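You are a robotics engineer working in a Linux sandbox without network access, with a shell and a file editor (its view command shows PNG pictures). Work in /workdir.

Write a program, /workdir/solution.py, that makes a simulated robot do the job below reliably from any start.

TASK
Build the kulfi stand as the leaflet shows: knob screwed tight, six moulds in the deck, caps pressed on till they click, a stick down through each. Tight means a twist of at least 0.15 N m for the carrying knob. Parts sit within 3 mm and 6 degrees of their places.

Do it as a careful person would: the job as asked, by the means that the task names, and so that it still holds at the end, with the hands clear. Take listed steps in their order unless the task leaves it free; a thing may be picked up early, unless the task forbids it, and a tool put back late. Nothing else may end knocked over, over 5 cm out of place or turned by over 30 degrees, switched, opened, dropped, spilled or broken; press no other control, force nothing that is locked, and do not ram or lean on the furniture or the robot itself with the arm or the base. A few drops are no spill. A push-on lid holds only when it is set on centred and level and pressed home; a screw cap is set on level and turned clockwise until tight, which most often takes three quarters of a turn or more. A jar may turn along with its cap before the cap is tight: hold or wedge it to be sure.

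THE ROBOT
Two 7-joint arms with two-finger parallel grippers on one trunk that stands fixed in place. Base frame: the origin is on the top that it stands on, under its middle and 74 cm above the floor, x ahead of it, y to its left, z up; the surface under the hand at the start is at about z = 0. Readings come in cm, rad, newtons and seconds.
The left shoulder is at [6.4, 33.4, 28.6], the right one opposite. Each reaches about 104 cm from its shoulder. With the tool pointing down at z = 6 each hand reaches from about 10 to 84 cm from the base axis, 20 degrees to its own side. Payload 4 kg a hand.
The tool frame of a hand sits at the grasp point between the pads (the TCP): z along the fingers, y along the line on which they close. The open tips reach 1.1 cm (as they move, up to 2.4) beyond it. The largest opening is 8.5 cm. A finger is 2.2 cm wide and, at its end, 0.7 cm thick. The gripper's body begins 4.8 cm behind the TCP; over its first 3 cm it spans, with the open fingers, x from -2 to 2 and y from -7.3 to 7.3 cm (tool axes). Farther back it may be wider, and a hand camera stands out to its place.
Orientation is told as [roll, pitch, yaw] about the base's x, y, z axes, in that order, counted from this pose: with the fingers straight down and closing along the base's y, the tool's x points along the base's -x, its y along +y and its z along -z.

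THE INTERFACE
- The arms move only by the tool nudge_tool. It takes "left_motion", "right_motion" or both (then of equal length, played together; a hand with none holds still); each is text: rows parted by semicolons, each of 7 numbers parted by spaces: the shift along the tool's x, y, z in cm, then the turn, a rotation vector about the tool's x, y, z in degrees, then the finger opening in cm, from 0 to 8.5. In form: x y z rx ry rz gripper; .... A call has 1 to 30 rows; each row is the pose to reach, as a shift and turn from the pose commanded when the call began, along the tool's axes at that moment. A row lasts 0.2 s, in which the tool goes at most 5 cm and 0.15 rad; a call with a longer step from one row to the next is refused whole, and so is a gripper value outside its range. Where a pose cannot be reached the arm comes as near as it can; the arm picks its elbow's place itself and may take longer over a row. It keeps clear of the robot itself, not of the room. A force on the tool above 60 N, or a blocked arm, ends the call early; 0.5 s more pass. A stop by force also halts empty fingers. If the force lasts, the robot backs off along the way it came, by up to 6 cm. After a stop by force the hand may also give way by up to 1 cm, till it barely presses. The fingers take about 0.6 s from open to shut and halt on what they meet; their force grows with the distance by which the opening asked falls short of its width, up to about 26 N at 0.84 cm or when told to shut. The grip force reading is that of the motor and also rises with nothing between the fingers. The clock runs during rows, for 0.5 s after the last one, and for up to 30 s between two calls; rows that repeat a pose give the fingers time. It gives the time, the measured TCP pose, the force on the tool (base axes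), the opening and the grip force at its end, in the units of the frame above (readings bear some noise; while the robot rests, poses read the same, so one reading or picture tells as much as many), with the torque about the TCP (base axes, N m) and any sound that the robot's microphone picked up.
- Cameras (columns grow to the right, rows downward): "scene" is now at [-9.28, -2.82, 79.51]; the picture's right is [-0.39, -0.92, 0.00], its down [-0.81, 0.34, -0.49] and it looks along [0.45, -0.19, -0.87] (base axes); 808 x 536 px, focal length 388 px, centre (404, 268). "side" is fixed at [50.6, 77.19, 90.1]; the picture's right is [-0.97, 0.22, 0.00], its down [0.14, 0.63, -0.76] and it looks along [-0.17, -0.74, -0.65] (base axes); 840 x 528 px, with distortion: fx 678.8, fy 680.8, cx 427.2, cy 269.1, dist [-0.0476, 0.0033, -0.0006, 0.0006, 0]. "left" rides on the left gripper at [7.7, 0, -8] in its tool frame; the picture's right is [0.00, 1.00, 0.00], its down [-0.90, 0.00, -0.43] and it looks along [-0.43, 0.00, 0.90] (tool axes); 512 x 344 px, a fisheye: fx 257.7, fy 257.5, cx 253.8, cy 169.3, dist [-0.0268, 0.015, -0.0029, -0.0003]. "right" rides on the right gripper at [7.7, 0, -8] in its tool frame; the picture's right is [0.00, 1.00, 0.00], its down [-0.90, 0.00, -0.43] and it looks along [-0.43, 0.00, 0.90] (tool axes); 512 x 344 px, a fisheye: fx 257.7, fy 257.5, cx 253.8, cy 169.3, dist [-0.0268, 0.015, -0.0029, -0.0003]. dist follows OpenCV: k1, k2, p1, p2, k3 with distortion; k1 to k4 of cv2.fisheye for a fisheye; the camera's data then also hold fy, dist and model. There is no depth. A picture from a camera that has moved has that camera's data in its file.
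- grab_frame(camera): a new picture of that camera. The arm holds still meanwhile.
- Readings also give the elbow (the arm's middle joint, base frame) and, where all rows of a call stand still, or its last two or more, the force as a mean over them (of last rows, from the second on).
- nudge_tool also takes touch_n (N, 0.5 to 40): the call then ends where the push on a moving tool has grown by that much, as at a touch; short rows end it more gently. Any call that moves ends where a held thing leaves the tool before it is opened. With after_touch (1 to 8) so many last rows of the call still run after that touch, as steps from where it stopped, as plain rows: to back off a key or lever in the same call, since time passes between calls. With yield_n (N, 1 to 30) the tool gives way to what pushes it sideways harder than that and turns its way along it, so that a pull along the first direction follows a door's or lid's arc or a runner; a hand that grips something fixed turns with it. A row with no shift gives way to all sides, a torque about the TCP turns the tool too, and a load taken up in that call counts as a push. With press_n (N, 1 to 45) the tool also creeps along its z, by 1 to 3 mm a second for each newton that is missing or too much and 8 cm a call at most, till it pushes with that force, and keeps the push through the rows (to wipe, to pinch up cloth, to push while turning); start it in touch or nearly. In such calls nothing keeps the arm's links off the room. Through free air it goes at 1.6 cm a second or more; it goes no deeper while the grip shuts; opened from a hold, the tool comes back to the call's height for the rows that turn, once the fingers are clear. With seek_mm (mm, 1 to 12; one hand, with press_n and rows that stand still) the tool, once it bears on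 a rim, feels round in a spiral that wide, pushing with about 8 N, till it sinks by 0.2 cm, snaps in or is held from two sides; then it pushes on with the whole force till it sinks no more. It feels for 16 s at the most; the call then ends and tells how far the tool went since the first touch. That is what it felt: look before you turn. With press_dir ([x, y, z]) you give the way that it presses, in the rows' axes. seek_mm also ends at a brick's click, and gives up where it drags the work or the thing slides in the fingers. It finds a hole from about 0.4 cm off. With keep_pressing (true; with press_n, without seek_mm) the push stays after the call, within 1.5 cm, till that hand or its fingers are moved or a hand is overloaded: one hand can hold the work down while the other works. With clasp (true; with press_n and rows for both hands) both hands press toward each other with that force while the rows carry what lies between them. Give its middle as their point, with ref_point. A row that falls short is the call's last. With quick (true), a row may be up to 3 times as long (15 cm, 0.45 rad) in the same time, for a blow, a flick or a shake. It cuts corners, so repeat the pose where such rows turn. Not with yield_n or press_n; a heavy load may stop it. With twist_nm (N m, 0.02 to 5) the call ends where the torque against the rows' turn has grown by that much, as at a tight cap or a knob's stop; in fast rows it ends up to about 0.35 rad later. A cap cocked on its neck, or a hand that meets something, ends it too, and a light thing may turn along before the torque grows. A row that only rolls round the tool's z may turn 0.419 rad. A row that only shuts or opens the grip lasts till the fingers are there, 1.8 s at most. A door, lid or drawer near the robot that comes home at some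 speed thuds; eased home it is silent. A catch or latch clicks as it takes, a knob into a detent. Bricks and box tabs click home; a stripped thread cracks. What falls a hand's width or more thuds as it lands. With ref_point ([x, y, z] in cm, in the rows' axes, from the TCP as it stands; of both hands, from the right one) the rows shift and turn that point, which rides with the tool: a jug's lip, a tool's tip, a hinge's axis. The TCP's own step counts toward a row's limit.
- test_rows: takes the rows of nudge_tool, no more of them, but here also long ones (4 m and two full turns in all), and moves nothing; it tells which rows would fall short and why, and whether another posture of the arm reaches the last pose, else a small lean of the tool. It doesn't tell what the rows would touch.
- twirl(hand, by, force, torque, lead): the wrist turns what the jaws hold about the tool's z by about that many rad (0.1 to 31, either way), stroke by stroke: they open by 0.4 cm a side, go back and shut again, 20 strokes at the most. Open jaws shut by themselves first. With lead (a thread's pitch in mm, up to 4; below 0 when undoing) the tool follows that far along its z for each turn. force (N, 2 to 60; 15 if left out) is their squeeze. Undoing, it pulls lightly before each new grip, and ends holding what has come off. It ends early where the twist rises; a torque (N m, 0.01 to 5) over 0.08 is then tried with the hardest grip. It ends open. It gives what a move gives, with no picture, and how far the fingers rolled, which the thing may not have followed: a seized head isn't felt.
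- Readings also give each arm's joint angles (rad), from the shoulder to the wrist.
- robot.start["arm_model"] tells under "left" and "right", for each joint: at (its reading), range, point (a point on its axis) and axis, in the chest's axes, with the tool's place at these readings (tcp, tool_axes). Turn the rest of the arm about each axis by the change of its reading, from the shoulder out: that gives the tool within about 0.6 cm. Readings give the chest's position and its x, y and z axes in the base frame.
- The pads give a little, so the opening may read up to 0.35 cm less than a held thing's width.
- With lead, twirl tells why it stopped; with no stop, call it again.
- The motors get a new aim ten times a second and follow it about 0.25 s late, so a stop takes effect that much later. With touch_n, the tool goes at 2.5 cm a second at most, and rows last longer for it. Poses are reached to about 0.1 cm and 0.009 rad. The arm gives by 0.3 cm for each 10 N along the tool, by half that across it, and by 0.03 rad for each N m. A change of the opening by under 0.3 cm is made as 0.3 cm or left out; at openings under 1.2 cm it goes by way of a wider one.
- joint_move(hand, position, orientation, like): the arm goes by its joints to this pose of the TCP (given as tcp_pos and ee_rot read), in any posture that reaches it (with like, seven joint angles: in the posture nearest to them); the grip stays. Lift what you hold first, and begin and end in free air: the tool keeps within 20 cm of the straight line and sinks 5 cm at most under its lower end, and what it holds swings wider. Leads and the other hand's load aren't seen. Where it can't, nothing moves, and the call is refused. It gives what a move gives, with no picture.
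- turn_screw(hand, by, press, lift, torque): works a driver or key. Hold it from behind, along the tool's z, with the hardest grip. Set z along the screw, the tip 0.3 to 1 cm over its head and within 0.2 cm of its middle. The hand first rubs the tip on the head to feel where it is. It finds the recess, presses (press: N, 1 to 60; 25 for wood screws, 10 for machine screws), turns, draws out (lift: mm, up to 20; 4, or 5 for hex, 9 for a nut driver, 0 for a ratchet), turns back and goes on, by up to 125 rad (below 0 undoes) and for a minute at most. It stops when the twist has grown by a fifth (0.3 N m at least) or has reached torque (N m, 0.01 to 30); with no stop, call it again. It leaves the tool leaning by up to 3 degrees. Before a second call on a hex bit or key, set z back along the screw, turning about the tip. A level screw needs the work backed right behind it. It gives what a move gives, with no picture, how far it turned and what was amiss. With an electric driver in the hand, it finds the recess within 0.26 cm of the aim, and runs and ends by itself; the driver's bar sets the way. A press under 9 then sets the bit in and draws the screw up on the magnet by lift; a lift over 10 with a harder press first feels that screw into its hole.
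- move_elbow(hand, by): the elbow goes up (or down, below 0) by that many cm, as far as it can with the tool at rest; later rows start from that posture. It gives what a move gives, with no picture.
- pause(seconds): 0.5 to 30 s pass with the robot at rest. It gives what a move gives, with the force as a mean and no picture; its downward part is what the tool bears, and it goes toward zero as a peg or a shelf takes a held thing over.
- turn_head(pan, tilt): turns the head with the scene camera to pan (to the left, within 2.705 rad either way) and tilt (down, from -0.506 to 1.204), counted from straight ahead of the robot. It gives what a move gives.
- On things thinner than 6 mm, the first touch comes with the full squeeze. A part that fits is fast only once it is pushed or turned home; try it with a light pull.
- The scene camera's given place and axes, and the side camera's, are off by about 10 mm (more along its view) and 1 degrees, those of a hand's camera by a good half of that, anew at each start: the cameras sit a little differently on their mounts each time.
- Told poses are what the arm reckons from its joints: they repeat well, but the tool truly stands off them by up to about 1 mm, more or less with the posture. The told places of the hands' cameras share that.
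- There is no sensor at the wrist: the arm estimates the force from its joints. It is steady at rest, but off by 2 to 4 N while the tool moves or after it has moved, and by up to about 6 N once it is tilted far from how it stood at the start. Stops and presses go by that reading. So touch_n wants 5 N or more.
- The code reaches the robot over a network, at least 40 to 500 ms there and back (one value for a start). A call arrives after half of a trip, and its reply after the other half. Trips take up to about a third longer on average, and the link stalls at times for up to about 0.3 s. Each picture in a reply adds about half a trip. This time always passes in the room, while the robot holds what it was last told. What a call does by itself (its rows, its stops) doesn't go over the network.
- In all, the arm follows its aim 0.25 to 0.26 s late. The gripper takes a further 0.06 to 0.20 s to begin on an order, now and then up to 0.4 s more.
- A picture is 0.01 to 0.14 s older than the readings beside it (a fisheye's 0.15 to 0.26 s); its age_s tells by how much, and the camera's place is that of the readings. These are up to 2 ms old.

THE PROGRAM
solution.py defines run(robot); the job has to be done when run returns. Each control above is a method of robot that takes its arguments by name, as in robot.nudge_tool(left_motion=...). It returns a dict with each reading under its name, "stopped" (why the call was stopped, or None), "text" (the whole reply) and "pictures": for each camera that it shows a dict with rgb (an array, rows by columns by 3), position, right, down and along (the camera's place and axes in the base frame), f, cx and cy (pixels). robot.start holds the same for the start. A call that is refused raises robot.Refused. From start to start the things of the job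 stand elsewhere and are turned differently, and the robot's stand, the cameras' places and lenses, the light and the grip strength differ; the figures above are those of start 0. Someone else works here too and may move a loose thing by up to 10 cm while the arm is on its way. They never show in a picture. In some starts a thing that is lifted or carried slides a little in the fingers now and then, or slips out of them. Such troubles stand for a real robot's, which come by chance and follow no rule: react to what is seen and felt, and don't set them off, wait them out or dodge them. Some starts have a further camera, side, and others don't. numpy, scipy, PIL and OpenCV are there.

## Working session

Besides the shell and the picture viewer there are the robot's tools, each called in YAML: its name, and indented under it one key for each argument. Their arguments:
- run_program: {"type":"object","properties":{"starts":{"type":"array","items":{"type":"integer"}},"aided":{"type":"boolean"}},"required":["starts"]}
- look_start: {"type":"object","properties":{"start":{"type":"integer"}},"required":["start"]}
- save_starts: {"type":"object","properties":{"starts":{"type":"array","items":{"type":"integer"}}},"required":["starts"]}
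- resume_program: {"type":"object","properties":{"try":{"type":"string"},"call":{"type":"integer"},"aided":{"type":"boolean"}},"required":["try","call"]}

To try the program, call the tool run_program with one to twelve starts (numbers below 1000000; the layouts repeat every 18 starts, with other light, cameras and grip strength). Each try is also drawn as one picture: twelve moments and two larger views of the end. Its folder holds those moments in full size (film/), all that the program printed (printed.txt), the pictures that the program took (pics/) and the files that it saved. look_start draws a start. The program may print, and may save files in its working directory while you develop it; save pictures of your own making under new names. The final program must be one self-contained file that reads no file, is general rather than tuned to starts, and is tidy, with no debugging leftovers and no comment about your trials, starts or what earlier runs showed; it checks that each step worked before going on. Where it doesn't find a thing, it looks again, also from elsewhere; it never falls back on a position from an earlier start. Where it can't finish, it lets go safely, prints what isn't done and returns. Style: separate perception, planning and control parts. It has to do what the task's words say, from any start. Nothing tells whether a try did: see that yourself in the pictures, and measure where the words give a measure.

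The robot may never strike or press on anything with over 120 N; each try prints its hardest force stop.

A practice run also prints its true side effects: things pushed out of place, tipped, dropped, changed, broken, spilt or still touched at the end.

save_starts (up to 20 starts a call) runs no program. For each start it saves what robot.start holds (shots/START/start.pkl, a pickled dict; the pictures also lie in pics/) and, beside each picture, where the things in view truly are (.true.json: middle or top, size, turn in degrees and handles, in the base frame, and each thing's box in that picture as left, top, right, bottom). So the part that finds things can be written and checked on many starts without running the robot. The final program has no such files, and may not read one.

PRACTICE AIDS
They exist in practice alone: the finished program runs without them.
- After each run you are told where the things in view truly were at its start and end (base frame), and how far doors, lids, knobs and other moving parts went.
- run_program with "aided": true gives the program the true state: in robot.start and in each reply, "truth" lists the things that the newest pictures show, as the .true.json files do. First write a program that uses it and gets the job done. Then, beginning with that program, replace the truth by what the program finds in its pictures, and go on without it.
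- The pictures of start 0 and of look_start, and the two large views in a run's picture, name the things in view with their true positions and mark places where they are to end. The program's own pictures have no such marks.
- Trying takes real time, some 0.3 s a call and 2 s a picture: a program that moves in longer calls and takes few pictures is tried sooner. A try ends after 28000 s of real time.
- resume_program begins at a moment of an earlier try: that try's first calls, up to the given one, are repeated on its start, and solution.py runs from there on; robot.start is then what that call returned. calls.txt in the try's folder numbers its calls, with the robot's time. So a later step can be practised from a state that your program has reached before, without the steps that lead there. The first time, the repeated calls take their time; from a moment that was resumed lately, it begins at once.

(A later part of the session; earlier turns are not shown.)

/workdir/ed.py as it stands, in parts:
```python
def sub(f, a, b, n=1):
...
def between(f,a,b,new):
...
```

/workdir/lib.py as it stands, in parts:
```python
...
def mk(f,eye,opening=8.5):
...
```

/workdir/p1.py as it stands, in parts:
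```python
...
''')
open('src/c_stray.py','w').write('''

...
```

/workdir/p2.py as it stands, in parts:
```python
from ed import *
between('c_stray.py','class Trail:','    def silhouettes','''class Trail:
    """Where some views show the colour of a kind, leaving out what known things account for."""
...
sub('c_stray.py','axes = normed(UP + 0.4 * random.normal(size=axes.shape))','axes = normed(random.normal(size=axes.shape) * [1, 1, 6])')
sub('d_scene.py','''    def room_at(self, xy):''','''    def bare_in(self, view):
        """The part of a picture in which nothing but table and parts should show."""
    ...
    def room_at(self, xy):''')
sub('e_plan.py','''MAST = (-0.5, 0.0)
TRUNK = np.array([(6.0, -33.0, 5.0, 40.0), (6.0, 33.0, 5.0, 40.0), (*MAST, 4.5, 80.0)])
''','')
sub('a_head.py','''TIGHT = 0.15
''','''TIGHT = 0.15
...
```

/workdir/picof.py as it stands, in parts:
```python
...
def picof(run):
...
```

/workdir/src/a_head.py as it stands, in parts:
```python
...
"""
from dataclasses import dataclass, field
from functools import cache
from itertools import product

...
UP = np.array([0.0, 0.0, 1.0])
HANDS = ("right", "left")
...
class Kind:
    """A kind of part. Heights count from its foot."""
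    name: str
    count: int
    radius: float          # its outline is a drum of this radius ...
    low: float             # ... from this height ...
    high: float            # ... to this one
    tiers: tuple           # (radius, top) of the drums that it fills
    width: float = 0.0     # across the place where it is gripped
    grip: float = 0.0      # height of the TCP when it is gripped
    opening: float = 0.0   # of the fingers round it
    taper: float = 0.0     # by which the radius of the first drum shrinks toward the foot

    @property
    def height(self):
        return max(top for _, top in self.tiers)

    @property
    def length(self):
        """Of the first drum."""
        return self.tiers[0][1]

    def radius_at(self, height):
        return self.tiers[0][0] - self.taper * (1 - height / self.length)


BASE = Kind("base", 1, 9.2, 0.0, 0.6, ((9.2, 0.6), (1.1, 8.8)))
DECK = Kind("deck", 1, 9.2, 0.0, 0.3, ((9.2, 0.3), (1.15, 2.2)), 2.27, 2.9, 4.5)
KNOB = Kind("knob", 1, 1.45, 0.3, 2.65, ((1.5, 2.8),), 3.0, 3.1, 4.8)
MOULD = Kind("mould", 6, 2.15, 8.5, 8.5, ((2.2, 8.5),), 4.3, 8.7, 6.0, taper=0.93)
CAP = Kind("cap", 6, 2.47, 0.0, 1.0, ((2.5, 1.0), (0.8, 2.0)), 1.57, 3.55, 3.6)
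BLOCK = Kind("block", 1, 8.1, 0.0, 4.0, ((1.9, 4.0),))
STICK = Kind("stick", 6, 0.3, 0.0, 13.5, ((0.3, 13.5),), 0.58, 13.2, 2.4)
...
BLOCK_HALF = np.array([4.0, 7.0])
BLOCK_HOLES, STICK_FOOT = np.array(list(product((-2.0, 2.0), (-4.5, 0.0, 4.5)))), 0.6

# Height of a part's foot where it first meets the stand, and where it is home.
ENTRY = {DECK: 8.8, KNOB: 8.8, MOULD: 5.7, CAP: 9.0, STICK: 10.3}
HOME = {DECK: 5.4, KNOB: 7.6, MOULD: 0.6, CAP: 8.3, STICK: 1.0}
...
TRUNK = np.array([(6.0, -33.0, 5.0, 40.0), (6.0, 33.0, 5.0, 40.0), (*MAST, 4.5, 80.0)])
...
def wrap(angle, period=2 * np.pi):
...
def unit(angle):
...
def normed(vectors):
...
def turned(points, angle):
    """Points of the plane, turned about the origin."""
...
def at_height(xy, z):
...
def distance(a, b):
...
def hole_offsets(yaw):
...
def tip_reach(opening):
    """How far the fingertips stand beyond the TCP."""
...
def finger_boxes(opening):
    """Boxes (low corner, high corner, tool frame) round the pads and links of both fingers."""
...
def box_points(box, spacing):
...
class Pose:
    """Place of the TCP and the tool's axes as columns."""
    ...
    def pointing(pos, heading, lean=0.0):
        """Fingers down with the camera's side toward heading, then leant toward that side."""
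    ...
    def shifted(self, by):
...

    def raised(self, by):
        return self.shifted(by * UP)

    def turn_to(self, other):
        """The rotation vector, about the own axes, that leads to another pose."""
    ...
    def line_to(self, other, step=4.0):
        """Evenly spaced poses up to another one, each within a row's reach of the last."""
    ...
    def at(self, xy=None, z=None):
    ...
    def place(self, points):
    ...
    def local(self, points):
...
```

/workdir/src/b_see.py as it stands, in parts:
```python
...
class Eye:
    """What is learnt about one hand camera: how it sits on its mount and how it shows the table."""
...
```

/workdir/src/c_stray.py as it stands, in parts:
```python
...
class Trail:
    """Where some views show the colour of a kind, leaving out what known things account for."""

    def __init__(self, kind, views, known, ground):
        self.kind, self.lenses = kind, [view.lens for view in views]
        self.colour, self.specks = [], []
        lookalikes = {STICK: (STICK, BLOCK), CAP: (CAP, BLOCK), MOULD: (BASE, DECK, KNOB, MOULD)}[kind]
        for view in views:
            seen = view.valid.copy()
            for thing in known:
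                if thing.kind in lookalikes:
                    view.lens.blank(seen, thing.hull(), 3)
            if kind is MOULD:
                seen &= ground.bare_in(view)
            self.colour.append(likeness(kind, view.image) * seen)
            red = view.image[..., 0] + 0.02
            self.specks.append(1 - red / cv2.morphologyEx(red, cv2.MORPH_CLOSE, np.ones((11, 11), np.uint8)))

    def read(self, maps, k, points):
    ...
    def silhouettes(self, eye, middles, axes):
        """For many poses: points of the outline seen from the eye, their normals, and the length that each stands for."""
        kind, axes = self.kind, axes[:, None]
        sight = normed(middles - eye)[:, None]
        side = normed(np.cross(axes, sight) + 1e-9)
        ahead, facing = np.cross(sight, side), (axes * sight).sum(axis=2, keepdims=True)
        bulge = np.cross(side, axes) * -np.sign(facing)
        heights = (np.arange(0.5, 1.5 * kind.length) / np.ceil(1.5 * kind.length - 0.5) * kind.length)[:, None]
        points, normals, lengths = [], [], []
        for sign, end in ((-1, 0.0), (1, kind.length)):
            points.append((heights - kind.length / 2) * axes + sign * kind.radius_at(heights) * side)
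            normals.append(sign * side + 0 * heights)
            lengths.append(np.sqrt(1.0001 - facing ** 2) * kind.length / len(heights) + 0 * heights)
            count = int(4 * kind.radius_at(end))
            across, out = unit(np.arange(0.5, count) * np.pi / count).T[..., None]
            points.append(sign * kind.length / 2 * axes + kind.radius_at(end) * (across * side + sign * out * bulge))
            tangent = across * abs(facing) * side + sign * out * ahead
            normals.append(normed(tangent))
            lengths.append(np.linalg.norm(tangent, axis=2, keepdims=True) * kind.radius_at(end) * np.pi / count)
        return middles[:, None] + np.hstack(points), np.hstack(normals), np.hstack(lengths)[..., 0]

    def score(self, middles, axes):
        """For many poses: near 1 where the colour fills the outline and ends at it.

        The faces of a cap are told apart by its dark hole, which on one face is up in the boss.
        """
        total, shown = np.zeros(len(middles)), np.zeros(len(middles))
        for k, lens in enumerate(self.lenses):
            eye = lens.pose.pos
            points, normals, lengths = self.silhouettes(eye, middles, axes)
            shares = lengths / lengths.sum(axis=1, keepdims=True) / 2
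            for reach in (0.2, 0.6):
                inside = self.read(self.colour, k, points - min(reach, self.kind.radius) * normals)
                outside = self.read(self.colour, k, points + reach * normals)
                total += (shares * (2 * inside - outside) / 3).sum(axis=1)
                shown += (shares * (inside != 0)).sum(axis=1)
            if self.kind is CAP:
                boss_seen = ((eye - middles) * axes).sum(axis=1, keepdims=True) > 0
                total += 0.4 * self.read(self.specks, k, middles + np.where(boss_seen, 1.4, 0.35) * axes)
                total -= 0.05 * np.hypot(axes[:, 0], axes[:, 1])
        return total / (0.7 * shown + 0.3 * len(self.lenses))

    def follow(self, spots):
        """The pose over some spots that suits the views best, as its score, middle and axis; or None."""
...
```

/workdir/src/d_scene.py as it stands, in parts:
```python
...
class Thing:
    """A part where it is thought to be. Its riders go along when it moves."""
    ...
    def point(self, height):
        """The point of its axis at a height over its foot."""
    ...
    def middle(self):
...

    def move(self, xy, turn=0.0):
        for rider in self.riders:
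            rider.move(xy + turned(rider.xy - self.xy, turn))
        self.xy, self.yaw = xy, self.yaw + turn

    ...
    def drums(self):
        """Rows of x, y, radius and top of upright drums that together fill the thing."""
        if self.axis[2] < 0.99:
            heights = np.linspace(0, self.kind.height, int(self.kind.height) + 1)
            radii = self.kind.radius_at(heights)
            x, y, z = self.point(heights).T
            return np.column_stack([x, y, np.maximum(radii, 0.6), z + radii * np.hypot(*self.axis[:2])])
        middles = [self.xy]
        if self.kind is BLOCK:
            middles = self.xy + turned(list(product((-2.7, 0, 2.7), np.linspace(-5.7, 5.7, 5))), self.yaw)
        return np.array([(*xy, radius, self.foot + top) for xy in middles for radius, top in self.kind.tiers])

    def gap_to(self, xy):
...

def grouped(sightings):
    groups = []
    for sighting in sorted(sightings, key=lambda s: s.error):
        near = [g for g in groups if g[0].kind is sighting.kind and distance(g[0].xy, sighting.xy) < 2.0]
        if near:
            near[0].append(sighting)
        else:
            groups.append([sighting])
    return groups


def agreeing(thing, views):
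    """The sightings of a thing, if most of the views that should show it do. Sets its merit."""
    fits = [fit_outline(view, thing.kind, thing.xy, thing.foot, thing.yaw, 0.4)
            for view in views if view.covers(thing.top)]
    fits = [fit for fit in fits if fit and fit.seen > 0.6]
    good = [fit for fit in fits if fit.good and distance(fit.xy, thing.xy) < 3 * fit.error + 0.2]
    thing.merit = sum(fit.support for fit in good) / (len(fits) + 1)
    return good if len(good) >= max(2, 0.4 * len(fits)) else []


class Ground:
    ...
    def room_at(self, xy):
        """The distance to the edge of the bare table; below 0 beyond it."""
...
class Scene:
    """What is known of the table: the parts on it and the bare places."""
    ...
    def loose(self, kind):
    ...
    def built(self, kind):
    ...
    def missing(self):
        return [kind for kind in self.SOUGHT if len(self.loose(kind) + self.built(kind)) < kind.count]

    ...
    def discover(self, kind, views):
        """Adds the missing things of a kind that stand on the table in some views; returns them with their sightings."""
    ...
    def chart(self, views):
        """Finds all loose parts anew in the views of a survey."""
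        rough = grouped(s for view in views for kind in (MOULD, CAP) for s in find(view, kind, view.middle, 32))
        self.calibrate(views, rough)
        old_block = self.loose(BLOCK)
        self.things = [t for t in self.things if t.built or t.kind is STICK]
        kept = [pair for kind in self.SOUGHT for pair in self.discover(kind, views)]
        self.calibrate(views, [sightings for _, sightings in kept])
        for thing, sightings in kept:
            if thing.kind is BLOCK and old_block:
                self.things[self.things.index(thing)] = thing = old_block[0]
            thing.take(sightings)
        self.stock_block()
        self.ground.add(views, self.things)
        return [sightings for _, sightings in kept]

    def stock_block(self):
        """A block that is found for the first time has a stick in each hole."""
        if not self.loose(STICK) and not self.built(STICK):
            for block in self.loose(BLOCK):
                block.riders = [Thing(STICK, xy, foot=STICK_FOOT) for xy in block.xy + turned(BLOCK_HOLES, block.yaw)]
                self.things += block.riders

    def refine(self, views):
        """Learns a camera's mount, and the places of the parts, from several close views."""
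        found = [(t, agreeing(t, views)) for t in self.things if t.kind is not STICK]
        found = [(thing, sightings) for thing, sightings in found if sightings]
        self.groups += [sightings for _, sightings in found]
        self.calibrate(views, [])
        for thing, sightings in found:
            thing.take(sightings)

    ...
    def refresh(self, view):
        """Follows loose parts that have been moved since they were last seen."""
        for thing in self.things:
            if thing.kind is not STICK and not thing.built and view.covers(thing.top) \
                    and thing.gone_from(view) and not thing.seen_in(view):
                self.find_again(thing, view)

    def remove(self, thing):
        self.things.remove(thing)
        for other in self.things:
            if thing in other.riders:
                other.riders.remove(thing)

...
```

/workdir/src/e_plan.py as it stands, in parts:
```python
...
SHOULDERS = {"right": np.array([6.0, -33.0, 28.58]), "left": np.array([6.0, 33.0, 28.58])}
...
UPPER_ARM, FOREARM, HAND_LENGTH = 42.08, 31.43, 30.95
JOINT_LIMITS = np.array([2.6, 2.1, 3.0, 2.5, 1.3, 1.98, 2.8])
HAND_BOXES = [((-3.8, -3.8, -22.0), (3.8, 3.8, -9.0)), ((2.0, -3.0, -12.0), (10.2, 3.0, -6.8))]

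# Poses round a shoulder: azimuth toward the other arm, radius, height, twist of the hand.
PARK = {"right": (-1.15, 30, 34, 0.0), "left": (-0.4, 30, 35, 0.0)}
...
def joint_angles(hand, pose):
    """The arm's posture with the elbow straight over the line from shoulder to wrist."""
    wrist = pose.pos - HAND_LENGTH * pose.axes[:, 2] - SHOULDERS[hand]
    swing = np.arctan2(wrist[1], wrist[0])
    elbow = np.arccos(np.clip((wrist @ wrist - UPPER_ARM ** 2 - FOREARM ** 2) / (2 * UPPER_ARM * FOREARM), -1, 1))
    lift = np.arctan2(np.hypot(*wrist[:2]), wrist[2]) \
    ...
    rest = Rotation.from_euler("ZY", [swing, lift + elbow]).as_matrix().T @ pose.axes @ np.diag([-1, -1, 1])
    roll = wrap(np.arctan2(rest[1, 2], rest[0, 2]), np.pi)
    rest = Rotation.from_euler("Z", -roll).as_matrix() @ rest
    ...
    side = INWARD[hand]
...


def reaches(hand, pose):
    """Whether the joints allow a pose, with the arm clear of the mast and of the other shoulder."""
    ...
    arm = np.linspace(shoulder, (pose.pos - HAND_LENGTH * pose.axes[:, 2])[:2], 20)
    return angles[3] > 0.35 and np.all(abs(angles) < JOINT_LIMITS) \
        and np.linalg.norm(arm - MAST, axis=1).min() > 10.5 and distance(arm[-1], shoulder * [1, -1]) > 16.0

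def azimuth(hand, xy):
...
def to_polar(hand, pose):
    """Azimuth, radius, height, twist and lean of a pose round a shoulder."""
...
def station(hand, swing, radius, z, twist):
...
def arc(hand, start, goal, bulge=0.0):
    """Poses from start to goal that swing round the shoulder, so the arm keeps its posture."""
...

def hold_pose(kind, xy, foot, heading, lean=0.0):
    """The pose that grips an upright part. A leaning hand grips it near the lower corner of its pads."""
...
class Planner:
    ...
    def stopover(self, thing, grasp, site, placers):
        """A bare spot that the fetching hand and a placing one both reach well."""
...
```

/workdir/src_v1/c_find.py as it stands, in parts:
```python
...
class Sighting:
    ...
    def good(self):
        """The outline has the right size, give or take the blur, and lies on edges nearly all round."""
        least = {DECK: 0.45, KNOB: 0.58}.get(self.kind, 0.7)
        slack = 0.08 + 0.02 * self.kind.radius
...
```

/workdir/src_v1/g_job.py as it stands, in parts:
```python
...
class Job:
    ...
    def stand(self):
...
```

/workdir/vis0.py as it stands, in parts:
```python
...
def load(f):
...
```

```bash
cd /workdir && cat > p3.py <<'E'
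from ed import *
# ---------------- head
sub('a_head.py','''    def raised(self, by):''','''    def levelled(self):
        return Pose.pointing(self.pos, self.heading)

    def raised(self, by):''')
# ---------------- outlines
sub('c_find.py','least = {DECK: 0.45, KNOB: 0.58}','least = {DECK: 0.45, KNOB: 0.58, BLOCK: 0.6}')
# ---------------- strays
sub('c_stray.py','''        return middles[:, None] + np.hstack(points), np.hstack(normals), np.hstack(lengths)[..., 0]
''','''        points, normals = middles[:, None] + np.hstack(points), np.hstack(normals)
        return points - self.INSET[kind] * normals, normals, np.hstack(lengths)[..., 0]
''')
sub('c_stray.py','''account for."""

''','''account for."""

    INSET = {STICK: 0.0, CAP: 0.05, MOULD: 0.25}   # the flanks of a mould mirror the table
    LOOKALIKES = {STICK: (STICK, BLOCK), CAP: (CAP, BLOCK), MOULD: (BASE, DECK, KNOB, MOULD)}

''')
between('c_stray.py','        lookalikes = {','        for view in views','')
sub('c_stray.py','in lookalikes','in self.LOOKALIKES[kind]')
sub('c_stray.py','''            if self.kind is CAP:
                boss''','''            if self.kind is MOULD:
                total -= 0.2 * axes[:, 2] ** 2
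            if self.kind is CAP:
                boss''')
sub('c_stray.py','''        The faces of a cap are told''','''        A mould more likely lies than stands, and a cap more likely is level than not.
        The faces of a cap are told''')
open('src/c_stray.py','a').write('''
    def stick_stands(self, hole):
        """Whether a stick rises from a hole, straight or a little askew."""
        slants = at_height(list(product(np.linspace(-0.06, 0.06, 5), repeat=2)), 1.0)
        points = hole + slants[:, None] * np.linspace(0.1, 0.95, 12)[:, None] * (STICK_TOP - hole[2])
        votes = np.hstack([self.read(self.colour, k, points) for k in range(len(self.lenses))])
        return (votes.sum(axis=1) / ((votes != 0).sum(axis=1) + 4)).max() > 0.25
''')
sub('a_head.py','''BLOCK_HOLES, STICK_FOOT = np.array(list(product((-2.0, 2.0), (-4.5, 0.0, 4.5)))), 0.6
''','''BLOCK_HOLES = np.array(list(product((-2.0, 2.0), (-4.5, 0.0, 4.5))))
STICK_FOOT, STICK_TOP = 0.6, 14.1
''')
# ---------------- scene
sub('d_scene.py','''    def move(self, xy, turn=0.0):''','''    @property
    def tilt(self):
        return float(np.arccos(np.clip(self.axis[2], -1, 1)))

    def holes(self):
        """The places on it that take a further part."""
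        if self.kind is BLOCK:
            return self.xy + turned(BLOCK_HOLES, self.yaw)
        return self.xy + hole_offsets(self.yaw) if self.kind is DECK else self.xy[None]

    def free_holes(self):
        return [xy for xy in self.holes() if all(distance(xy, rider.xy) > 2.0 for rider in self.riders)]

    def move(self, xy, turn=0.0):''')
sub('d_scene.py','if self.axis[2] < 0.99:','if self.tilt > 0.15:')
sub('d_scene.py','''

def grouped(''','''

def stray(kind, middle, axis):
    """A part that has fallen. Ends that are nearly down on the table are taken to lie on it."""
    heights = np.array([0.0, kind.length])
    ends = middle + np.outer(heights - kind.length / 2, axis)
    if kind is CAP:
        ends[:, 2] -= min(ends[0, 2], 0.0)
    else:
        resting = kind.radius_at(heights) * np.hypot(*axis[:2])
        ends[:, 2] = np.where(ends[:, 2] < resting + 0.35, resting, ends[:, 2])
    thing = Thing(kind, ends[0, :2], foot=ends[0, 2], axis=normed(ends[1] - ends[0]), astray=True)
    return Thing(kind, middle[:2]) if kind is CAP and thing.tilt < 0.3 and thing.foot < 0.3 else thing


def grouped(''')
sub('d_scene.py','''        return [kind for kind in self.SOUGHT if len(''','''        return [kind for kind in (*self.SOUGHT, STICK) if len(''')
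sub('d_scene.py','''if t.built or t.kind is STICK]''','''if t.built or t.kind is STICK and not t.astray]''')
sub('d_scene.py','''        self.stock_block()
        self.ground.add''','''        self.ground.add''')
between('d_scene.py','''    def stock_block(self):''','''    def refine(self''','''    def stock_block(self):
        """At first the block has a stick in each hole."""
        block = self.loose(BLOCK)[0]
        for xy in block.free_holes():
            self.add(Thing(STICK, xy, foot=STICK_FOOT), block)

''')
sub('d_scene.py','''        found = [(t, agreeing(t, views)) for t in self.things if t.kind is not STICK]''','''        found = [(t, agreeing(t, views)) for t in self.things if t.kind is not STICK and not t.astray]''')
sub('d_scene.py','''thing.kind is not STICK and not thing.built and view''','''thing.kind is not STICK and not thing.built and not thing.astray and view''')
between('d_scene.py','''    def remove(self''',None,'''    def recognise(self, kind, views):
        """Looks for a missing part upright on the table, back in the block or home on the stand."""
        if kind is STICK:
            trail = Trail(STICK, views, self.things, self.ground)
            for holder in self.loose(BLOCK) + self.built(CAP):
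                for xy in holder.free_holes():
                    if trail.stick_stands(at_height(xy, holder.foot + holder.kind.height)):
                        foot = HOME[STICK] if holder.built else STICK_FOOT
                        return self.add(Thing(STICK, xy, foot=foot, built=holder.built), holder)
        elif kind is not CAP:
            for deck in self.built(DECK) if kind is MOULD else []:
                for xy in deck.free_holes():
                    mould = Thing(MOULD, xy, foot=HOME[MOULD], built=True)
                    if agreeing(mould, views):
                        return self.add(mould, deck)
            for thing, _ in self.discover(kind, views):
                return thing
        return None

    def track(self, kind, views, centre=(0.0, 0.0), reach=np.inf):
        """The fallen part of a kind that some views show within reach of centre, or None."""
        if kind not in Trail.LOOKALIKES:
            return None
        spots = self.ground.CORNER + 0.4 * np.indices((self.ground.SHAPE / 0.4).astype(int)).reshape(2, -1).T
        spots = spots[(self.ground.room_at(spots) > -1.0) & (np.linalg.norm(spots - centre, axis=1) < reach)]
        fit = Trail(kind, views, self.things, self.ground).follow(spots)
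        return stray(kind, *fit[1:]) if fit and fit[0] > 0.45 else None

    def add(self, thing, onto=None):
        self.things.append(thing)
        if onto:
            onto.riders.append(thing)
        return thing

    def remove(self, thing):
        self.things.remove(thing)
        for other in self.things:
            if thing in other.riders:
                other.riders.remove(thing)
''')
# ---------------- planning
sub('e_plan.py','''JOINT_LIMITS = np.array([2.6, 2.1, 3.0, 2.5, 1.3, 1.98, 2.8])
HAND_BOXES = [((-3.8, -3.8, -22.0), (3.8, 3.8, -9.0)), ((2.0, -3.0, -12.0), (10.2, 3.0, -6.8))]
''','''JOINT_LIMITS = np.array([2.6, 2.1, 3.0, 2.5, 2.6, 1.98, 2.8])

# The camera, the gripper's body and the wrist as balls: x, y, z in the tool frame and radius.
HAND_BALLS = np.array([(7.7, -1.0, -9.3, 2.7), (7.7, 1.0, -9.3, 2.7), (4.5, 0.0, -9.8, 3.0),
                       *((0.0, 0.0, z, 4.3) for z in (-11.0, -14.0, -17.0, -20.0)),
                       *((0.0, 0.0, z, 5.5) for z in (-24.0, -27.5, -31.0))])
''')
sub('e_plan.py','roll = wrap(np.arctan2(rest[1, 2], rest[0, 2]), np.pi)','roll = np.arctan2(rest[1, 2], rest[0, 2])')
sub('e_plan.py','return angles[3] > 0.35 and np','return angles[3] > 0.35 and angles[5] > 0.25 and np')
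between('e_plan.py','def hold_pose(',None,'''def as_balls(points):
    return np.column_stack([points, np.zeros(len(points))])


@cache
def hand_balls(opening):
    """Points all over the fingers, closest together at their tips, and balls for the rest of the hand."""
    fingers = np.vstack([box_points(box, 0.8 + 0.1 * abs(box[0][2])) for box in finger_boxes(opening)])
    return np.vstack([as_balls(fingers), HAND_BALLS])


@dataclass
class Grip:
    """How a part sits in the hand: its foot and its axis in the tool frame."""
    kind: Kind
    foot: np.ndarray
    axis: np.ndarray
    width: float
    yaw: float

    @staticmethod
    def on(thing, pose, width):
        return Grip(thing.kind, pose.local(thing.point(0.0)), thing.axis @ pose.axes, width, thing.yaw - pose.heading)

    @staticmethod
    def usual(kind, lean=0.0):
        """The grip on an upright part. A leaning hand takes it near the lower corner of its pads."""
        tip, aside = tip_reach(kind.width), 0.7 if lean else 0.0
        pose = Pose.pointing((kind.grip - tip + (1.1 - aside) * abs(np.sin(lean))) * UP, 0.0, lean)
        return Grip.on(Thing(kind, np.zeros(2)), pose.shifted(-pose.axes @ [aside, 0.0, tip]), kind.width)

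    def shut(self):
        """The grip once the pads have brought the part into line between them."""
        return replace(self, foot=self.foot * [1, 0, 1], axis=normed(self.axis * [1, 0, 1]))

    @property
    def opening(self):
        return round(max(self.kind.opening, self.width + 1.7), 1)

    @property
    def lean(self):
        """The hand's lean at which the part is upright."""
        return float(np.arctan2(self.axis[0], -self.axis[2]))

    def lean_for(self, tilt):
        """The least lean of the hand that gives the part a tilt."""
        return min(wrap(self.lean + tilt), wrap(self.lean - tilt), key=abs)

    def part(self, pose=Pose(np.zeros(3), np.eye(3))):
        foot = pose.place(self.foot)
        return Thing(self.kind, foot[:2], pose.heading + self.yaw, foot[2], axis=pose.axes @ self.axis)

    def anchor(self, lean):
        """The point of the tool frame that lies under the part's middle, level with its lowest point."""
        pose = Pose.pointing(np.zeros(3), 0.0, lean)
        part = self.part(pose)
        return pose.local(at_height(part.middle[:2], part.hull()[:, 2].min()))

    def balls(self):
        return np.vstack([hand_balls(round(self.width, 1)), as_balls(self.part().hull())])

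    def pinches(self):
        """Whether the part would be in the way of the open hand."""
        hull = self.part().hull()
        return any(((hull > low) & (hull < high)).all(axis=1).any() for low, high in finger_boxes(self.opening))


class Obstacles:
    """The known parts and the trunk as upright drums, whatever isn't bare table as a steep hill, and a wall behind."""

    SLOPE, HILL_TOP = 2.5, 28.0

    def __init__(self, scene, ignored=()):
        self.ground = scene.ground
        self.drums = np.vstack([TRUNK] + [t.drums() for t in scene.things if t not in ignored])

    def gaps(self, pose, balls):
        """The least distance from some balls to the table, the hills, the wall and each drum near them."""
        points, radii = pose.place(balls[:, :3]), balls[:, 3]
        low, high = points.min(axis=0)[:2], points.max(axis=0)[:2]
        outside = np.maximum(low - self.drums[:, :2], self.drums[:, :2] - high).max(axis=1)
        drums = self.drums[outside - self.drums[:, 2] < 8.0]
        aside = np.linalg.norm(points[:, None, :2] - drums[:, :2], axis=2) - drums[:, 2]
        above = points[:, 2:] - drums[:, 3]
        to_drums = np.hypot(np.maximum(aside, 0), np.maximum(above, 0)) + np.minimum(np.maximum(aside, above), 0)
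        to_slope = (self.SLOPE * self.ground.room_at(points[:, :2]) + points[:, 2]) / np.hypot(self.SLOPE, 1)
        to_hills, to_wall = np.maximum(to_slope, points[:, 2] - self.HILL_TOP), self.ground.far_edge - 2.0 - points[:, 0]
        return (np.column_stack([points[:, 2], to_hills, to_wall, to_drums]) - radii[:, None]).min(axis=0)

    def crowding(self, pose, opening, least=0.3):
        """A cost for how near the open hand comes to things; infinite if it is nearer than least."""
        to_table, to_hills, *others = self.gaps(pose, hand_balls(opening))
        if min(to_table, to_hills + 1.3, *others) < least:
            return np.inf
        return (np.maximum(2.5 - np.array([to_hills, *others]), 0) ** 2).sum()


@dataclass
class Choice:
    cost: float
    hand: str
    pose: Pose
    grip: Grip


@dataclass
class Transfer:
    """How to fetch a part. With a stopover it is set down there to be gripped anew."""
    cost: float
    thing: Thing
    grasp: Choice
    stopover: Choice = None


def cheapest(options):
    return min(filter(None, options), key=lambda option: option.cost, default=None)


class Planner:
    LEANS = (-0.2, -0.35, -0.5, -0.65)
    DETOUR = 4.0

    def __init__(self, scene):
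        self.scene = scene
        self.refused = []

    def allows(self, hand, pose):
        """Whether the arm reaches a pose with its wrist clear of the wall."""
        return reaches(hand, pose) and pose.place([0, 0, -HAND_LENGTH])[0] < self.scene.ground.far_edge - 11.0

    def refuse(self, choice):
        self.refused.append(choice)

    def can_work(self, hand, pose):
        """Whether a hand may go down to a pose and rise from it again."""
        return self.allows(hand, pose) and reaches(hand, pose.raised(12.0)) and not any(
            c.hand == hand and distance(c.pose.pos, pose.pos) < 1.0 and np.linalg.norm(c.pose.turn_to(pose)) < 0.25
            for c in self.refused)

    def hold(self, hand, grip, xy, z, lean=None, twist=0.0, keen=False, ignored=()):
        """The roomiest pose that has a gripped part over xy with its lowest point at z, or None.

        Unless the hand's lean is given, the part is upright.
        """
        below = [t for t in self.scene.things if distance(t.xy, xy) < 1.0]
        obstacles = Obstacles(self.scene, [*below, *ignored])
        lean = grip.lean if lean is None else lean
        anchor, choices = grip.anchor(lean), []
        for turn in np.arange(-3.0, 3.1, 0.2):
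            pose = Pose.pointing(at_height(xy, z), azimuth(hand, xy) + turn, lean)
            pose = pose.shifted(-pose.axes @ anchor)
            if self.can_work(hand, pose):
                cost = obstacles.crowding(pose, grip.opening) + 0.1 * turn ** 2 + 3 * abs(lean)
                choices.append(Choice(cost + (20 if keen else 0.15) * abs(turn - twist), hand, pose, grip))
        return cheapest(choice for choice in choices if choice.cost < np.inf)

    def placers(self, kind, site):
        return [hand for hand in HANDS if self.hold(hand, Grip.usual(kind), site, HOME[kind])]

    def transfer(self, things, site, hand_at_work):
        """The easiest way to bring one of some like, upright things to a site on the stand."""
        kind = things[0].kind
        placers = self.placers(kind, site)

        def toll(hand, *places):
            stretch = max(distance(xy, SHOULDERS[hand]) for xy in places)
            return max(stretch - 58, 0) + 3 * (hand != hand_at_work) + 2 * (hand != "right")

        plans = []
        for thing, hand in product(things, placers):
            grasp = self.hold(hand, Grip.usual(kind), thing.xy, thing.foot)
            if grasp:
                cost = grasp.cost + toll(hand, thing.xy, site) + 0.02 * distance(thing.xy, site)
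                plans.append(Transfer(cost, thing, grasp))
        if kind not in (DECK, STICK) and all(plan.cost > self.DETOUR for plan in plans):
            for thing, hand in product(things, HANDS):
                grasp = cheapest(self.hold(hand, Grip.usual(kind, lean), thing.xy, thing.foot) for lean in (0, *self.LEANS))
                if grasp and (grasp.pose.lean < -0.1 or hand not in placers or toll(hand, site) > 6):
                    for down in islice(self.stopovers(thing, grasp, site), 1):
                        cost = self.DETOUR + grasp.cost + down.cost + toll(hand, thing.xy)
                        plans.append(Transfer(cost, thing, grasp, down))
        return cheapest(plans)

    def stopovers(self, thing, grasp, site, lean=None):
        """Poses that set a grasped thing down on a bare spot from which it can be brought to the site, best first."""
        hand, kind, upright = grasp.hand, thing.kind, lean is None
        placers = self.placers(kind, site) or [hand]
        placer = min(placers, key=lambda other: distance(site, SHOULDERS[other]) + 10 * (other != hand))
        spots = self.scene.ground.xy[::3, ::3].reshape(-1, 2)
        room = np.min([self.scene.ground.room_at(spots) - 2] +
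                      [t.gap_to(spots) for t in self.scene.things if t is not thing], axis=0)
        room -= kind.radius if upright else max(kind.radius, kind.length / 2)
        cost = 0.03 * (np.linalg.norm(spots - thing.xy, axis=1) + np.linalg.norm(spots - site, axis=1)) \\
            + 0.3 * np.maximum(7 - room, 0) ** 2
        spans = {other: np.linalg.norm(spots - SHOULDERS[other][:2], axis=1) for other in HANDS}
        usable = np.flatnonzero((room > 2.0) & (abs(spans[placer] - 43) < 14) & (spans[hand] < 60))
        twist = to_polar(hand, grasp.pose)[3]
        for i in sorted(usable, key=lambda i: cost[i])[:25]:
            down = self.hold(hand, grasp.grip, spots[i], 0.0 if upright else 0.5, lean, twist, ignored=[thing])
            if down and self.hold(placer, Grip.usual(kind), spots[i], 0.0, ignored=[thing]) \\
                    and self.route(hand, grasp.pose.raised(3.0), down.pose.raised(3.0), grasp.grip.balls(), [thing]):
                yield down

    def route(self, hand, start, goal, balls, ignored=()):
        """Up, round the shoulder and down again, as low as leaves room for the hand's balls; or None."""
        obstacles = Obstacles(self.scene, ignored)
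        best, best_gap = None, 0.0
        levelling = (False, True) if max(abs(start.lean), abs(goal.lean)) > 0.1 else (False,)
        heights = np.arange(min(start.pos[2], goal.pos[2]), 44.0, 1.5)
        for level, bulge, cruise in product(levelling, (0.0, 5.0, 10.0), heights):
            rise, fall = (pose.at(z=max(pose.pos[2], cruise)) for pose in (start, goal))
            across = arc(hand, rise.levelled(), fall.levelled(), bulge) if level else arc(hand, rise, fall, bulge)
            if level:
                across = rise.line_to(rise.levelled()) + across + fall.levelled().line_to(fall)
            gap = 2.5
            for pose in [rise] + across:
                gap = min(gap, obstacles.gaps(pose, balls).min())
                if gap <= best_gap:
                    break
            if gap > best_gap and all(self.allows(hand, pose) for pose in across[2:]):
                best, best_gap = start.line_to(rise) + across + fall.line_to(goal, 3.0), gap + 0.3
            if best_gap > 2.5:
                break
        return best

    def lookout(self, hand, xy, z, twist, back=0.0):
        """The pose over a place, or back from it on the camera's side, if that is in reach and has room."""
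        heading = azimuth(hand, xy) + twist
        pose = Pose.pointing(at_height(xy + back * unit(heading), z), heading)
        return pose if self.allows(hand, pose) and Obstacles(self.scene).gaps(pose, hand_balls(8.5)).min() > 1.5 else None

    def lookouts(self, hand, xy, spots):
        return list(filter(None, (self.lookout(hand, xy, *spot) for spot in spots)))

    def round_trip(self, hand, xy):
        """Poses from which the camera sees a place from all sides."""
        sides = [self.lookouts(hand, xy, [(z, twist, back) for back in (9.0, 3.0, -5.0) for z in (20.0, 26.0, 32.0)])[:1]
                 for twist in (-2.3, -1.15, 0.0, 1.15, 2.3)]
        return [pose for side in sides for pose in side]


class Rescuer:
    """Plans how to get a fallen part upright again."""

    HEIGHTS = {MOULD: (5.0, 6.5, 3.0), CAP: (0.5, 1.6), STICK: (12.4, 11.2, 9.0, 6.8)}
    BITES = (1.3, 0.8, 0.45, 0.22)
    TOPPLES = 1.05   # a cap that is let go with less tilt than this falls upright

    def __init__(self, planner):
        self.planner, self.scene = planner, planner.scene

    def grasps(self, thing, ignored=()):
        """The ways to grip a fallen part across its axis, easiest first."""
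        kind, grasps = thing.kind, []
        obstacles = Obstacles(self.scene, [thing, *ignored])
        tip = thing.point(kind.length)
        ends = [thing, Thing(kind, tip[:2], foot=tip[2], axis=-thing.axis)] if kind is STICK else [thing]
        headings = np.arctan2(thing.axis[1], thing.axis[0]) + np.arange(16) * np.pi / 8
        headings = headings[abs(unit(headings + np.pi / 2) @ thing.axis[:2]) < 0.25]
        leans = (-0.5, -0.25, 0.0, 0.25, 0.5, 0.75, *([1.25] if kind is CAP else []))
        for part, height, heading, lean in product(ends, self.HEIGHTS[kind], headings, leans):
            width = 2 * (kind.radius_at(height) if height < kind.length else kind.tiers[-1][0])
            pose = Pose.pointing(part.point(height), heading, lean)
            corner = 1.1 * abs(np.sin(lean))
            pose = pose.shifted((corner - tip_reach(width)) * pose.axes[:, 2] + corner * (1 + np.cos(lean)) * UP)
            hands = [hand for hand in HANDS if self.planner.can_work(hand, pose)]
            for bite in self.BITES if hands else ():
                grip = Grip.on(part, pose.raised(-bite), width)
                cost = obstacles.crowding(pose.raised(-bite), grip.opening, 0.02)
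                if cost < np.inf and not grip.pinches():
                    cost = 0.3 * cost + 3 * abs(lean) - 2 * bite + 0.5 * self.HEIGHTS[kind].index(height)
                    grasps += [Choice(cost + 0.03 * distance(pose.pos, SHOULDERS[hand]), hand, pose.raised(-bite), grip.shut())
                               for hand in hands]
                    break
        return sorted(grasps, key=lambda grasp: grasp.cost + 2 * abs(grasp.grip.lean))

    def righting(self, thing, grasps, site):
        """A grasp with which a stick can go straight into its cap, or another part be stood on the table."""
        tried = set()
        for grasp in grasps:
            hand, grip = grasp.hand, grasp.grip
            lean = float(np.clip(grip.lean, -0.85, 1.65))
            if thing.kind is STICK:
                home = self.planner.hold(hand, grip, site, HOME[STICK], ignored=[thing])
                if home and home.pose.place([0, 0, 2.0])[2] > ENTRY[STICK] + 1.4 and self.planner.route(
                        hand, grasp.pose.raised(3.0), home.pose.raised(15.0), grip.balls(), [thing]):
                    return Transfer(grasp.cost, thing, grasp)
            elif abs(grip.lean - lean) < (self.TOPPLES if thing.kind is CAP else 0.01) and (hand, round(lean, 1)) not in tried:
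                tried.add((hand, round(lean, 1)))
                for down in self.planner.stopovers(thing, grasp, site, None if lean == grip.lean else lean):
                    return Transfer(grasp.cost, thing, grasp, down)
        return None

    def layings(self, thing, grasp, site):
        """Poses that put a grasped part on the table without righting it."""
        lean = grasp.grip.lean_for({CAP: np.pi, MOULD: 1.46, STICK: np.pi / 2}[thing.kind])
        return self.planner.stopovers(thing, grasp, site, float(np.clip(lean, -0.6, 1.0)))

    def plan(self, thing, site):
        """Rights the part if that can be done from where it lies; if not, lays it where it can. None if neither works."""
        grasps = self.grasps(thing)
        if plan := self.righting(thing, grasps, site):
            return plan
        for grasp in sorted(grasps, key=lambda grasp: grasp.cost)[:3]:
            for down in islice(self.layings(thing, grasp, site), 0, None, 3):
                laid = grasp.grip.part(down.pose.raised(-0.5))
                if self.righting(laid, self.grasps(laid, [thing]), site):
                    return Transfer(grasp.cost, thing, grasp, down)
        return None
''')
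sub('a_head.py','from dataclasses import dataclass, field','from dataclasses import dataclass, field, replace')
sub('a_head.py','from itertools import product','from itertools import islice, product')
E
python p3.py && cat > t_plan.py <<'E'
from lib import *
import time,sys,pickle,os
def scene(s):
    eyes={h:Eye() for h in HANDS};f=f'v/scene{s}.pk'
    sc=Scene()
    if os.path.exists(f):
        g,T=pickle.load(open(f,'rb'));sc.ground.__dict__.update(g);K={k.name:k for k in Scene.SOUGHT}
        sc.things=[Thing(K[n],xy,yaw) for n,xy,yaw in T]
    else:
        if 1<=s<=12:
            V=[mk(f,eyes['right']) for f in sorted(glob.glob(f'runs/011_start{s}/pics/*right.png'))[1:]]
            V+=[mk(f,eyes['left']) for f in sorted(glob.glob(f'runs/011_start{s}/pics/*left.png'))[1:][3:]]
        else:
            from picof import picof
            V=[mk(p['f'],eyes['right' if 'right' in p['f'] else 'left']) for p in picof('013_start0' if s==0 else f'015_start{s}') if 'begin' in p['where']]
        sc.chart(V);pickle.dump((sc.ground.__dict__,[(t.kind.name,t.xy,t.yaw) for t in sc.things]),open(f,'wb'))
    sc.stock_block();return sc
def build(sc,thing,site):
    thing.xy,thing.foot,thing.built=np.array(site),HOME[thing.kind],True;sc.add(thing)
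if __name__=='__main__':
  for s in map(int,sys.argv[1:]):
    sc=scene(s);P=Planner(sc);txt=[];t=time.time()
    base=sc.loose(BASE)[0];hand='right';at={h:station(h,*PARK[h]) for h in HANDS}
    for kind in (DECK,KNOB,MOULD,CAP,STICK):
        for i in range(kind.count):
            site=base.xy+(hole_offsets(0)[i] if kind.count>1 else 0)
            for k in range(3):
                p=P.transfer(sc.loose(kind),site,hand)
                if p is None: txt.append('NONE '+kind.name);break
                if hand!=p.grasp.hand:
                    if not P.route(hand,at[hand],station(hand,*PARK[hand]),hand_balls(kind.opening)): txt.append('NOPARK')
                    at[hand]=station(hand,*PARK[hand])
                hand=p.grasp.hand
                if not P.route(hand,at[hand],p.grasp.pose.raised(12),hand_balls(kind.opening)): txt.append('NOWAY')
                sc.remove(p.thing)
                goal=p.stopover.pose.raised(3) if p.stopover else P.hold(hand,p.grasp.grip,site,HOME[kind]).pose.raised((17 if kind is STICK else 13)-HOME[kind])
                r=P.route(hand,p.grasp.pose.raised(6.5 if kind is STICK else 3),goal,p.grasp.grip.balls());at[hand]=goal.raised(3)
                if not r or p.stopover or p.cost>9: txt.append('%s %s%s c%.0f tw%.1f z%.0f'%(kind.name,hand[0],p.thing.xy.round().astype(int).tolist(),p.cost,to_polar(hand,p.grasp.pose)[3],max(q.pos[2] for q in r) if r else -99)+(' L%.2f>%s'%(p.grasp.pose.lean,p.stopover.pose.pos[:2].round()) if p.stopover else ''))
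                if not p.stopover: build(sc,p.thing,site);break
                p.thing.xy=p.grasp.grip.part(p.stopover.pose).xy;sc.things.append(p.thing)
    print(s,[k.name for k in sc.missing()],'%.0fs'%(time.time()-t),'; '.join(txt))
E
sed -i 's/^exec(.*/exec("".join(open(f).read() for f in sorted(_g.glob("\/workdir\/src\/[a-y]_*.py"))))/' lib.py
(python t_plan.py 0 1 2 3 4 5 6 7 8 > v/o1 2>&1 & python t_plan.py 9 10 11 12 13 14 15 16 17 > v/o2 2>&1; wait; cat v/o1 v/o2)
```

```text
0 [] 6s mould r[8, -14] c5 tw-0.2 z12 L-0.20>[33. -4.]; mould r[10, 3] c5 tw-0.6 z12 L-0.20>[18.  2.]; cap r[22, -11] c5 tw0.0 z7 L-0.20>[ 24. -10.]; cap r[14, -52] c5 tw0.0 z7 L-0.20>[ 33. -46.]; cap r[20, -43] c6 tw0.0 z7 L-0.35>[ 33. -46.]; cap r[15, -24] c7 tw0.0 z7 L-0.50>[ 24. -10.]; cap r[18, -34] c7 tw-0.2 z10 L-0.50>[ 37. -43.]
1 [] 5s knob r[12, -43] c7 tw0.0 z8 L-0.50>[ 30. -52.]; mould r[10, -12] c5 tw0.0 z12 L-0.20>[21. -7.]; cap r[23, -45] c5 tw0.0 z17 L-0.20>[21. -7.]; cap r[21, -57] c5 tw0.2 z7 L-0.20>[ 27. -55.]; cap l[20, -23] c10 tw-1.8 z10 L0.00>[21. -7.]
2 [] 4s mould l[24, 38] c7 tw0.0 z12 L-0.20>[33. 17.]; mould l[10, 22] c9 tw0.0 z12 L-0.50>[24.  8.]; cap r[11, -12] c5 tw0.0 z7 L-0.20>[ 24. -10.]; cap r[26, -29] c5 tw0.0 z7 L-0.20>[ 30. -16.]
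3 [] 9s mould r[4, 8] c7 tw-1.0 z12 L-0.35>[18.  2.]; cap r[22, -9] c5 tw0.2 z7 L-0.20>[21. -7.]; cap r[32, -42] c5 tw-0.4 z7 L-0.20>[ 33. -49.]; cap r[18, -34] c7 tw0.0 z7 L-0.50>[ 33. -49.]; cap r[21, -20] c8 tw1.4 z7 L-0.50>[21. -6.]
4 [] 5s knob r[26, -33] c10 tw-1.6 z15 L-0.65>[ 37. -13.]; mould r[26, -26] c5 tw0.0 z12 L-0.20>[ 30. -16.]; mould r[16, -14] c5 tw0.0 z12 L-0.20>[ 30. -16.]; cap r[27, -51] c5 tw0.0 z7 L-0.20>[ 30. -52.]; cap r[16, -56] c5 tw0.0 z7 L-0.20>[ 30. -52.]; cap r[18, -47] c6 tw0.0 z7 L-0.35>[ 30. -52.]; cap r[15, -25] c7 tw0.0 z7 L-0.50>[ 30. -16.]
5 [] 4s mould r[25, -25] c5 tw0.0 z12 L-0.20>[ 33. -22.]; mould r[22, -35] c6 tw0.0 z12 L-0.35>[ 33. -22.]; mould r[13, -21] c6 tw0.0 z12 L-0.35>[ 33. -22.]; cap r[14, -55] c5 tw0.0 z7 L-0.20>[ 27. -55.]; cap r[19, -42] c6 tw0.0 z8 L-0.35>[ 27. -55.]
6 [] 6s mould l[14, 20] c8 tw0.0 z12 L-0.35>[21. 11.]; cap r[11, -9] c5 tw0.0 z7 L-0.20>[21.  5.]; cap r[22, -34] c6 tw-0.4 z16 L-0.35>[21.  5.]; cap r[5, -19] c7 tw-0.6 z7 L-0.50>[21.  5.]; cap r[26, -44] c8 tw1.6 z16 L-0.50>[ 54. -34.]
7 [] 3s cap r[7, -55] c5 tw0.0 z7 L-0.20>[ 21. -58.]; cap r[19, -43] c6 tw0.0 z7 L-0.35>[ 30. -52.]; cap r[15, -23] c7 tw0.0 z7 L-0.50>[ 30. -13.]
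8 [] 5s mould r[18, -18] c5 tw0.0 z12 L-0.20>[ 24. -10.]; mould r[15, -37] c7 tw0.0 z19 L-0.50>[ 24. -10.]; mould r[1, -13] c9 tw-1.8 z12 L-0.65>[ 25. -10.]; cap r[27, -47] c5 tw0.0 z7 L-0.20>[ 30. -52.]; cap r[15, -56] c5 tw0.0 z7 L-0.20>[ 30. -52.]
9 [] 7s cap r[23, -26] c5 tw0.0 z8 L-0.20>[21. -4.]; cap r[14, -14] c5 tw0.0 z7 L-0.20>[21. -4.]; cap r[15, -44] c10 tw0.8 z16 L-0.50>[21. -6.]; cap r[15, -33] c8 tw-0.2 z14 L-0.65>[21. -6.]
10 [] 3s mould r[24, -29] c5 tw0.0 z12 L-0.20>[ 36. -34.]; mould r[24, -43] c5 tw0.0 z12 L-0.20>[ 36. -34.]; mould r[14, -21] c6 tw0.0 z12 L-0.35>[ 36. -34.]; cap r[15, -44] c7 tw0.0 z7 L-0.50>[ 21. -58.]
11 [] 6s knob r[14, -40] c7 tw0.0 z15 L-0.50>[15. -1.]; mould r[25, -25] c5 tw0.0 z16 L-0.20>[30. -4.]; mould r[26, -35] c5 tw0.0 z21 L-0.20>[33. -4.]; mould r[8, 18] c6 tw-1.4 z12 L-0.20>[21.  2.]; cap r[26, -45] c5 tw0.0 z7 L-0.20>[ 33. -46.]; cap r[25, -16] c6 tw1.6 z7 L-0.20>[ 24. -10.]; cap r[13, -25] c7 tw0.0 z7 L-0.50>[ 24. -10.]; cap r[5, -46] c7 tw0.0 z13 L-0.50>[ 33. -46.]
12 [] 5s mould r[20, -32] c6 tw0.0 z12 L-0.35>[ 33. -19.]; mould r[11, -21] c6 tw0.0 z12 L-0.35>[ 33. -19.]; cap r[10, -56] c5 tw0.0 z7 L-0.20>[ 27. -55.]; cap r[15, -48] c6 tw0.0 z7 L-0.35>[ 27. -55.]
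13 [] 3s knob r[12, -42] c7 tw0.0 z8 L-0.50>[ 18. -70.]; mould r[23, -36] c6 tw-0.4 z16 L-0.35>[ 33. -19.]; mould r[19, -29] c6 tw0.0 z12 L-0.35>[ 33. -19.]; cap r[14, -58] c5 tw0.0 z7 L-0.20>[ 21. -58.]
14 [] 5s mould r[26, -34] c5 tw0.0 z18 L-0.20>[ 30. -10.]; mould r[18, -14] c5 tw0.0 z12 L-0.20>[ 24. -10.]; mould r[21, -26] c6 tw0.0 z12 L-0.35>[ 30. -10.]; mould r[14, -24] c7 tw0.0 z12 L-0.50>[ 27. -10.]; cap r[28, -42] c6 tw-1.4 z13 L-0.20>[ 27. -58.]; cap r[16, -38] c7 tw0.0 z13 L-0.50>[ 27. -58.]
15 [] 6s mould r[10, 7] c5 tw-0.4 z12 L-0.20>[21. -7.]; mould r[12, 16] c5 tw-0.8 z12 L-0.20>[18.  8.]; cap r[22, -45] c5 tw0.0 z16 L-0.20>[21. -7.]; cap r[31, -38] c5 tw0.8 z16 L-0.20>[21. -7.]; cap r[17, -35] c7 tw0.0 z16 L-0.50>[21. -7.]; cap r[23, -26] c9 tw-1.6 z14 L-0.65>[22. -6.]
16 [] 11s knob r[21, -27] c6 tw0.0 z12 L-0.35>[42.  5.]; mould r[14, -21] c6 tw0.0 z12 L-0.35>[ 24. -10.]; cap r[26, -40] c5 tw0.0 z16 L-0.20>[24. -7.]; cap r[32, -30] c5 tw0.0 z16 L-0.20>[24. -7.]; cap r[27, -51] c5 tw0.0 z7 L-0.20>[ 33. -49.]; cap r[19, -57] c6 tw1.8 z7 L-0.20>[ 33. -49.]; cap r[8, -44] c7 tw0.0 z7 L-0.50>[ 33. -49.]
17 [] 5s mould l[9, 13] c7 tw0.0 z12 L-0.20>[21.  8.]; mould l[9, 23] c9 tw0.0 z12 L-0.50>[24.  8.]; mould l[17, 39] c9 tw0.0 z12 L-0.50>[33. 17.]; cap r[27, -31] c5 tw0.0 z10 L-0.20>[ 30. -16.]; cap r[12, -24] c7 tw0.0 z7 L-0.50>[ 30. -16.]
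```

```bash
cd /workdir && for s in 0 3 4 5 6 8 9 10 12; do echo -n "$s: "; grep "# transfer" runs/013_start$s/log.txt | grep -v "stop None" | sed 's/.*transfer //; s/cost.*lean//; s/stop.*//' | tr '\n' ';'; echo; done; cat > t_x.py <<'E'
from t_plan import *
sc=scene(0);P=Planner(sc)
for t in sc.loose(CAP)[:6]:
    c=P.hold('right',Grip.usual(CAP),t.xy,0)
    if c: print(t.xy,c.cost,joint_angles('right',c.pose),Obstacles(sc,[t]).gaps(c.pose,hand_balls(3.6))[:8])
    else: print(t.xy,None,joint_angles('right',Pose.pointing(at_height(t.xy,3.5),azimuth('right',t.xy))),joint_angles('right',Pose.pointing(at_height(t.xy,15.5),azimuth('right',t.xy))))
print(len(hand_balls(3.6)))
E
python t_x.py
```

```text
0: mould [7.61, -13.65]  -0.20 ;mould [9.57, 3.19]  -0.20 ;cap [13.81, -52.03]  -0.20 ;cap [20.37, -43.12]  -0.35 ;cap [15.21, -24.16]  -0.50 ;cap [18.07, -34.07]  -0.50 ;
3: mould [3.65, 8.02]  -0.35 ;cap [20.81, -20.18]  -0.35 ;cap [18.36, -34.43]  -0.50 ;
4: knob [25.87, -32.59]  -0.65 ;mould [26.5, -26.35]  -0.20 ;mould [16.47, -13.69]  -0.20 ;cap [18.03, -47.24]  -0.35 ;cap [15.48, -24.91]  -0.50 ;
5: mould [24.9, -24.84]  -0.20 ;mould [21.59, -34.51]  -0.35 ;mould [12.65, -20.71]  -0.35 ;cap [13.94, -55.26]  -0.20 ;cap [18.75, -42.23]  -0.35 ;
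6: mould [13.94, 20.31]  -0.35 ;cap [10.95, -9.38]  -0.20 ;cap [22.21, -34.4]  -0.35 ;cap [4.6, -19.23]  -0.50 ;cap [25.58, -43.54]  -0.65 ;
8: mould [18.06, -18.25]  -0.20 ;mould [14.79, -36.56]  -0.50 ;mould [1.21, -12.69]  -0.65 ;
9: cap [23.4, -25.65]  -0.20 ;cap [14.18, -14.46]  -0.20 ;cap [22.15, -17.27]  -0.20 ;cap [15.23, -44.33]  -0.50 ;cap [15.34, -32.66]  -0.65 ;
10: mould [23.86, -28.68]  -0.20 ;mould [23.77, -42.82]  -0.20 ;mould [13.77, -20.87]  -0.35 ;cap [35.83, -74.8]  -0.20 ;cap [35.83, -74.8]  -0.20 ;cap [15.1, -43.63]  -0.50 ;
12: mould [17.68, -16.75]  -0.20 ;mould [19.95, -31.76]  -0.35 ;mould [11.38, -21.45]  -0.50 ;cap [10.46, -56.12]  -0.20 ;cap [14.63, -47.84]  -0.35 ;
[ 15.23 -24.19] None [ 0.76  0.55  0.    2.89  3.14  0.29 -3.14] [ 0.76 -0.2   0.    2.61  0.    0.73 -0.  ]
[ 22.23 -11.11] None [ 0.93  0.52  0.    2.42  0.    0.21 -0.  ] [ 0.93  0.16  0.    2.27  0.    0.72 -0.  ]
[ 13.8  -52.03] None [-1.18  0.48  0.    2.63  0.    0.03 -0.  ] [-1.18  0.01  0.    2.44  0.    0.69 -0.  ]
[ 35.36 -48.58] 0.07599999999999947 [-0.49  0.57  0.    2.23  0.    0.35 -0.4 ] [ 1.27 12.58 28.3   7.43  6.8   6.64  5.1   4.52]
[ 18.07 -34.1 ] None [-0.09  0.57  0.    2.91  3.14  0.34  3.14] [-0.09 -0.22  0.    2.62  0.    0.74 -0.  ]
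[ 20.4  -43.11] None [-0.61  0.48  0.    2.72  3.14  0.06 -3.14] [-0.61 -0.06  0.    2.51  0.    0.7  -0.  ]
466
```

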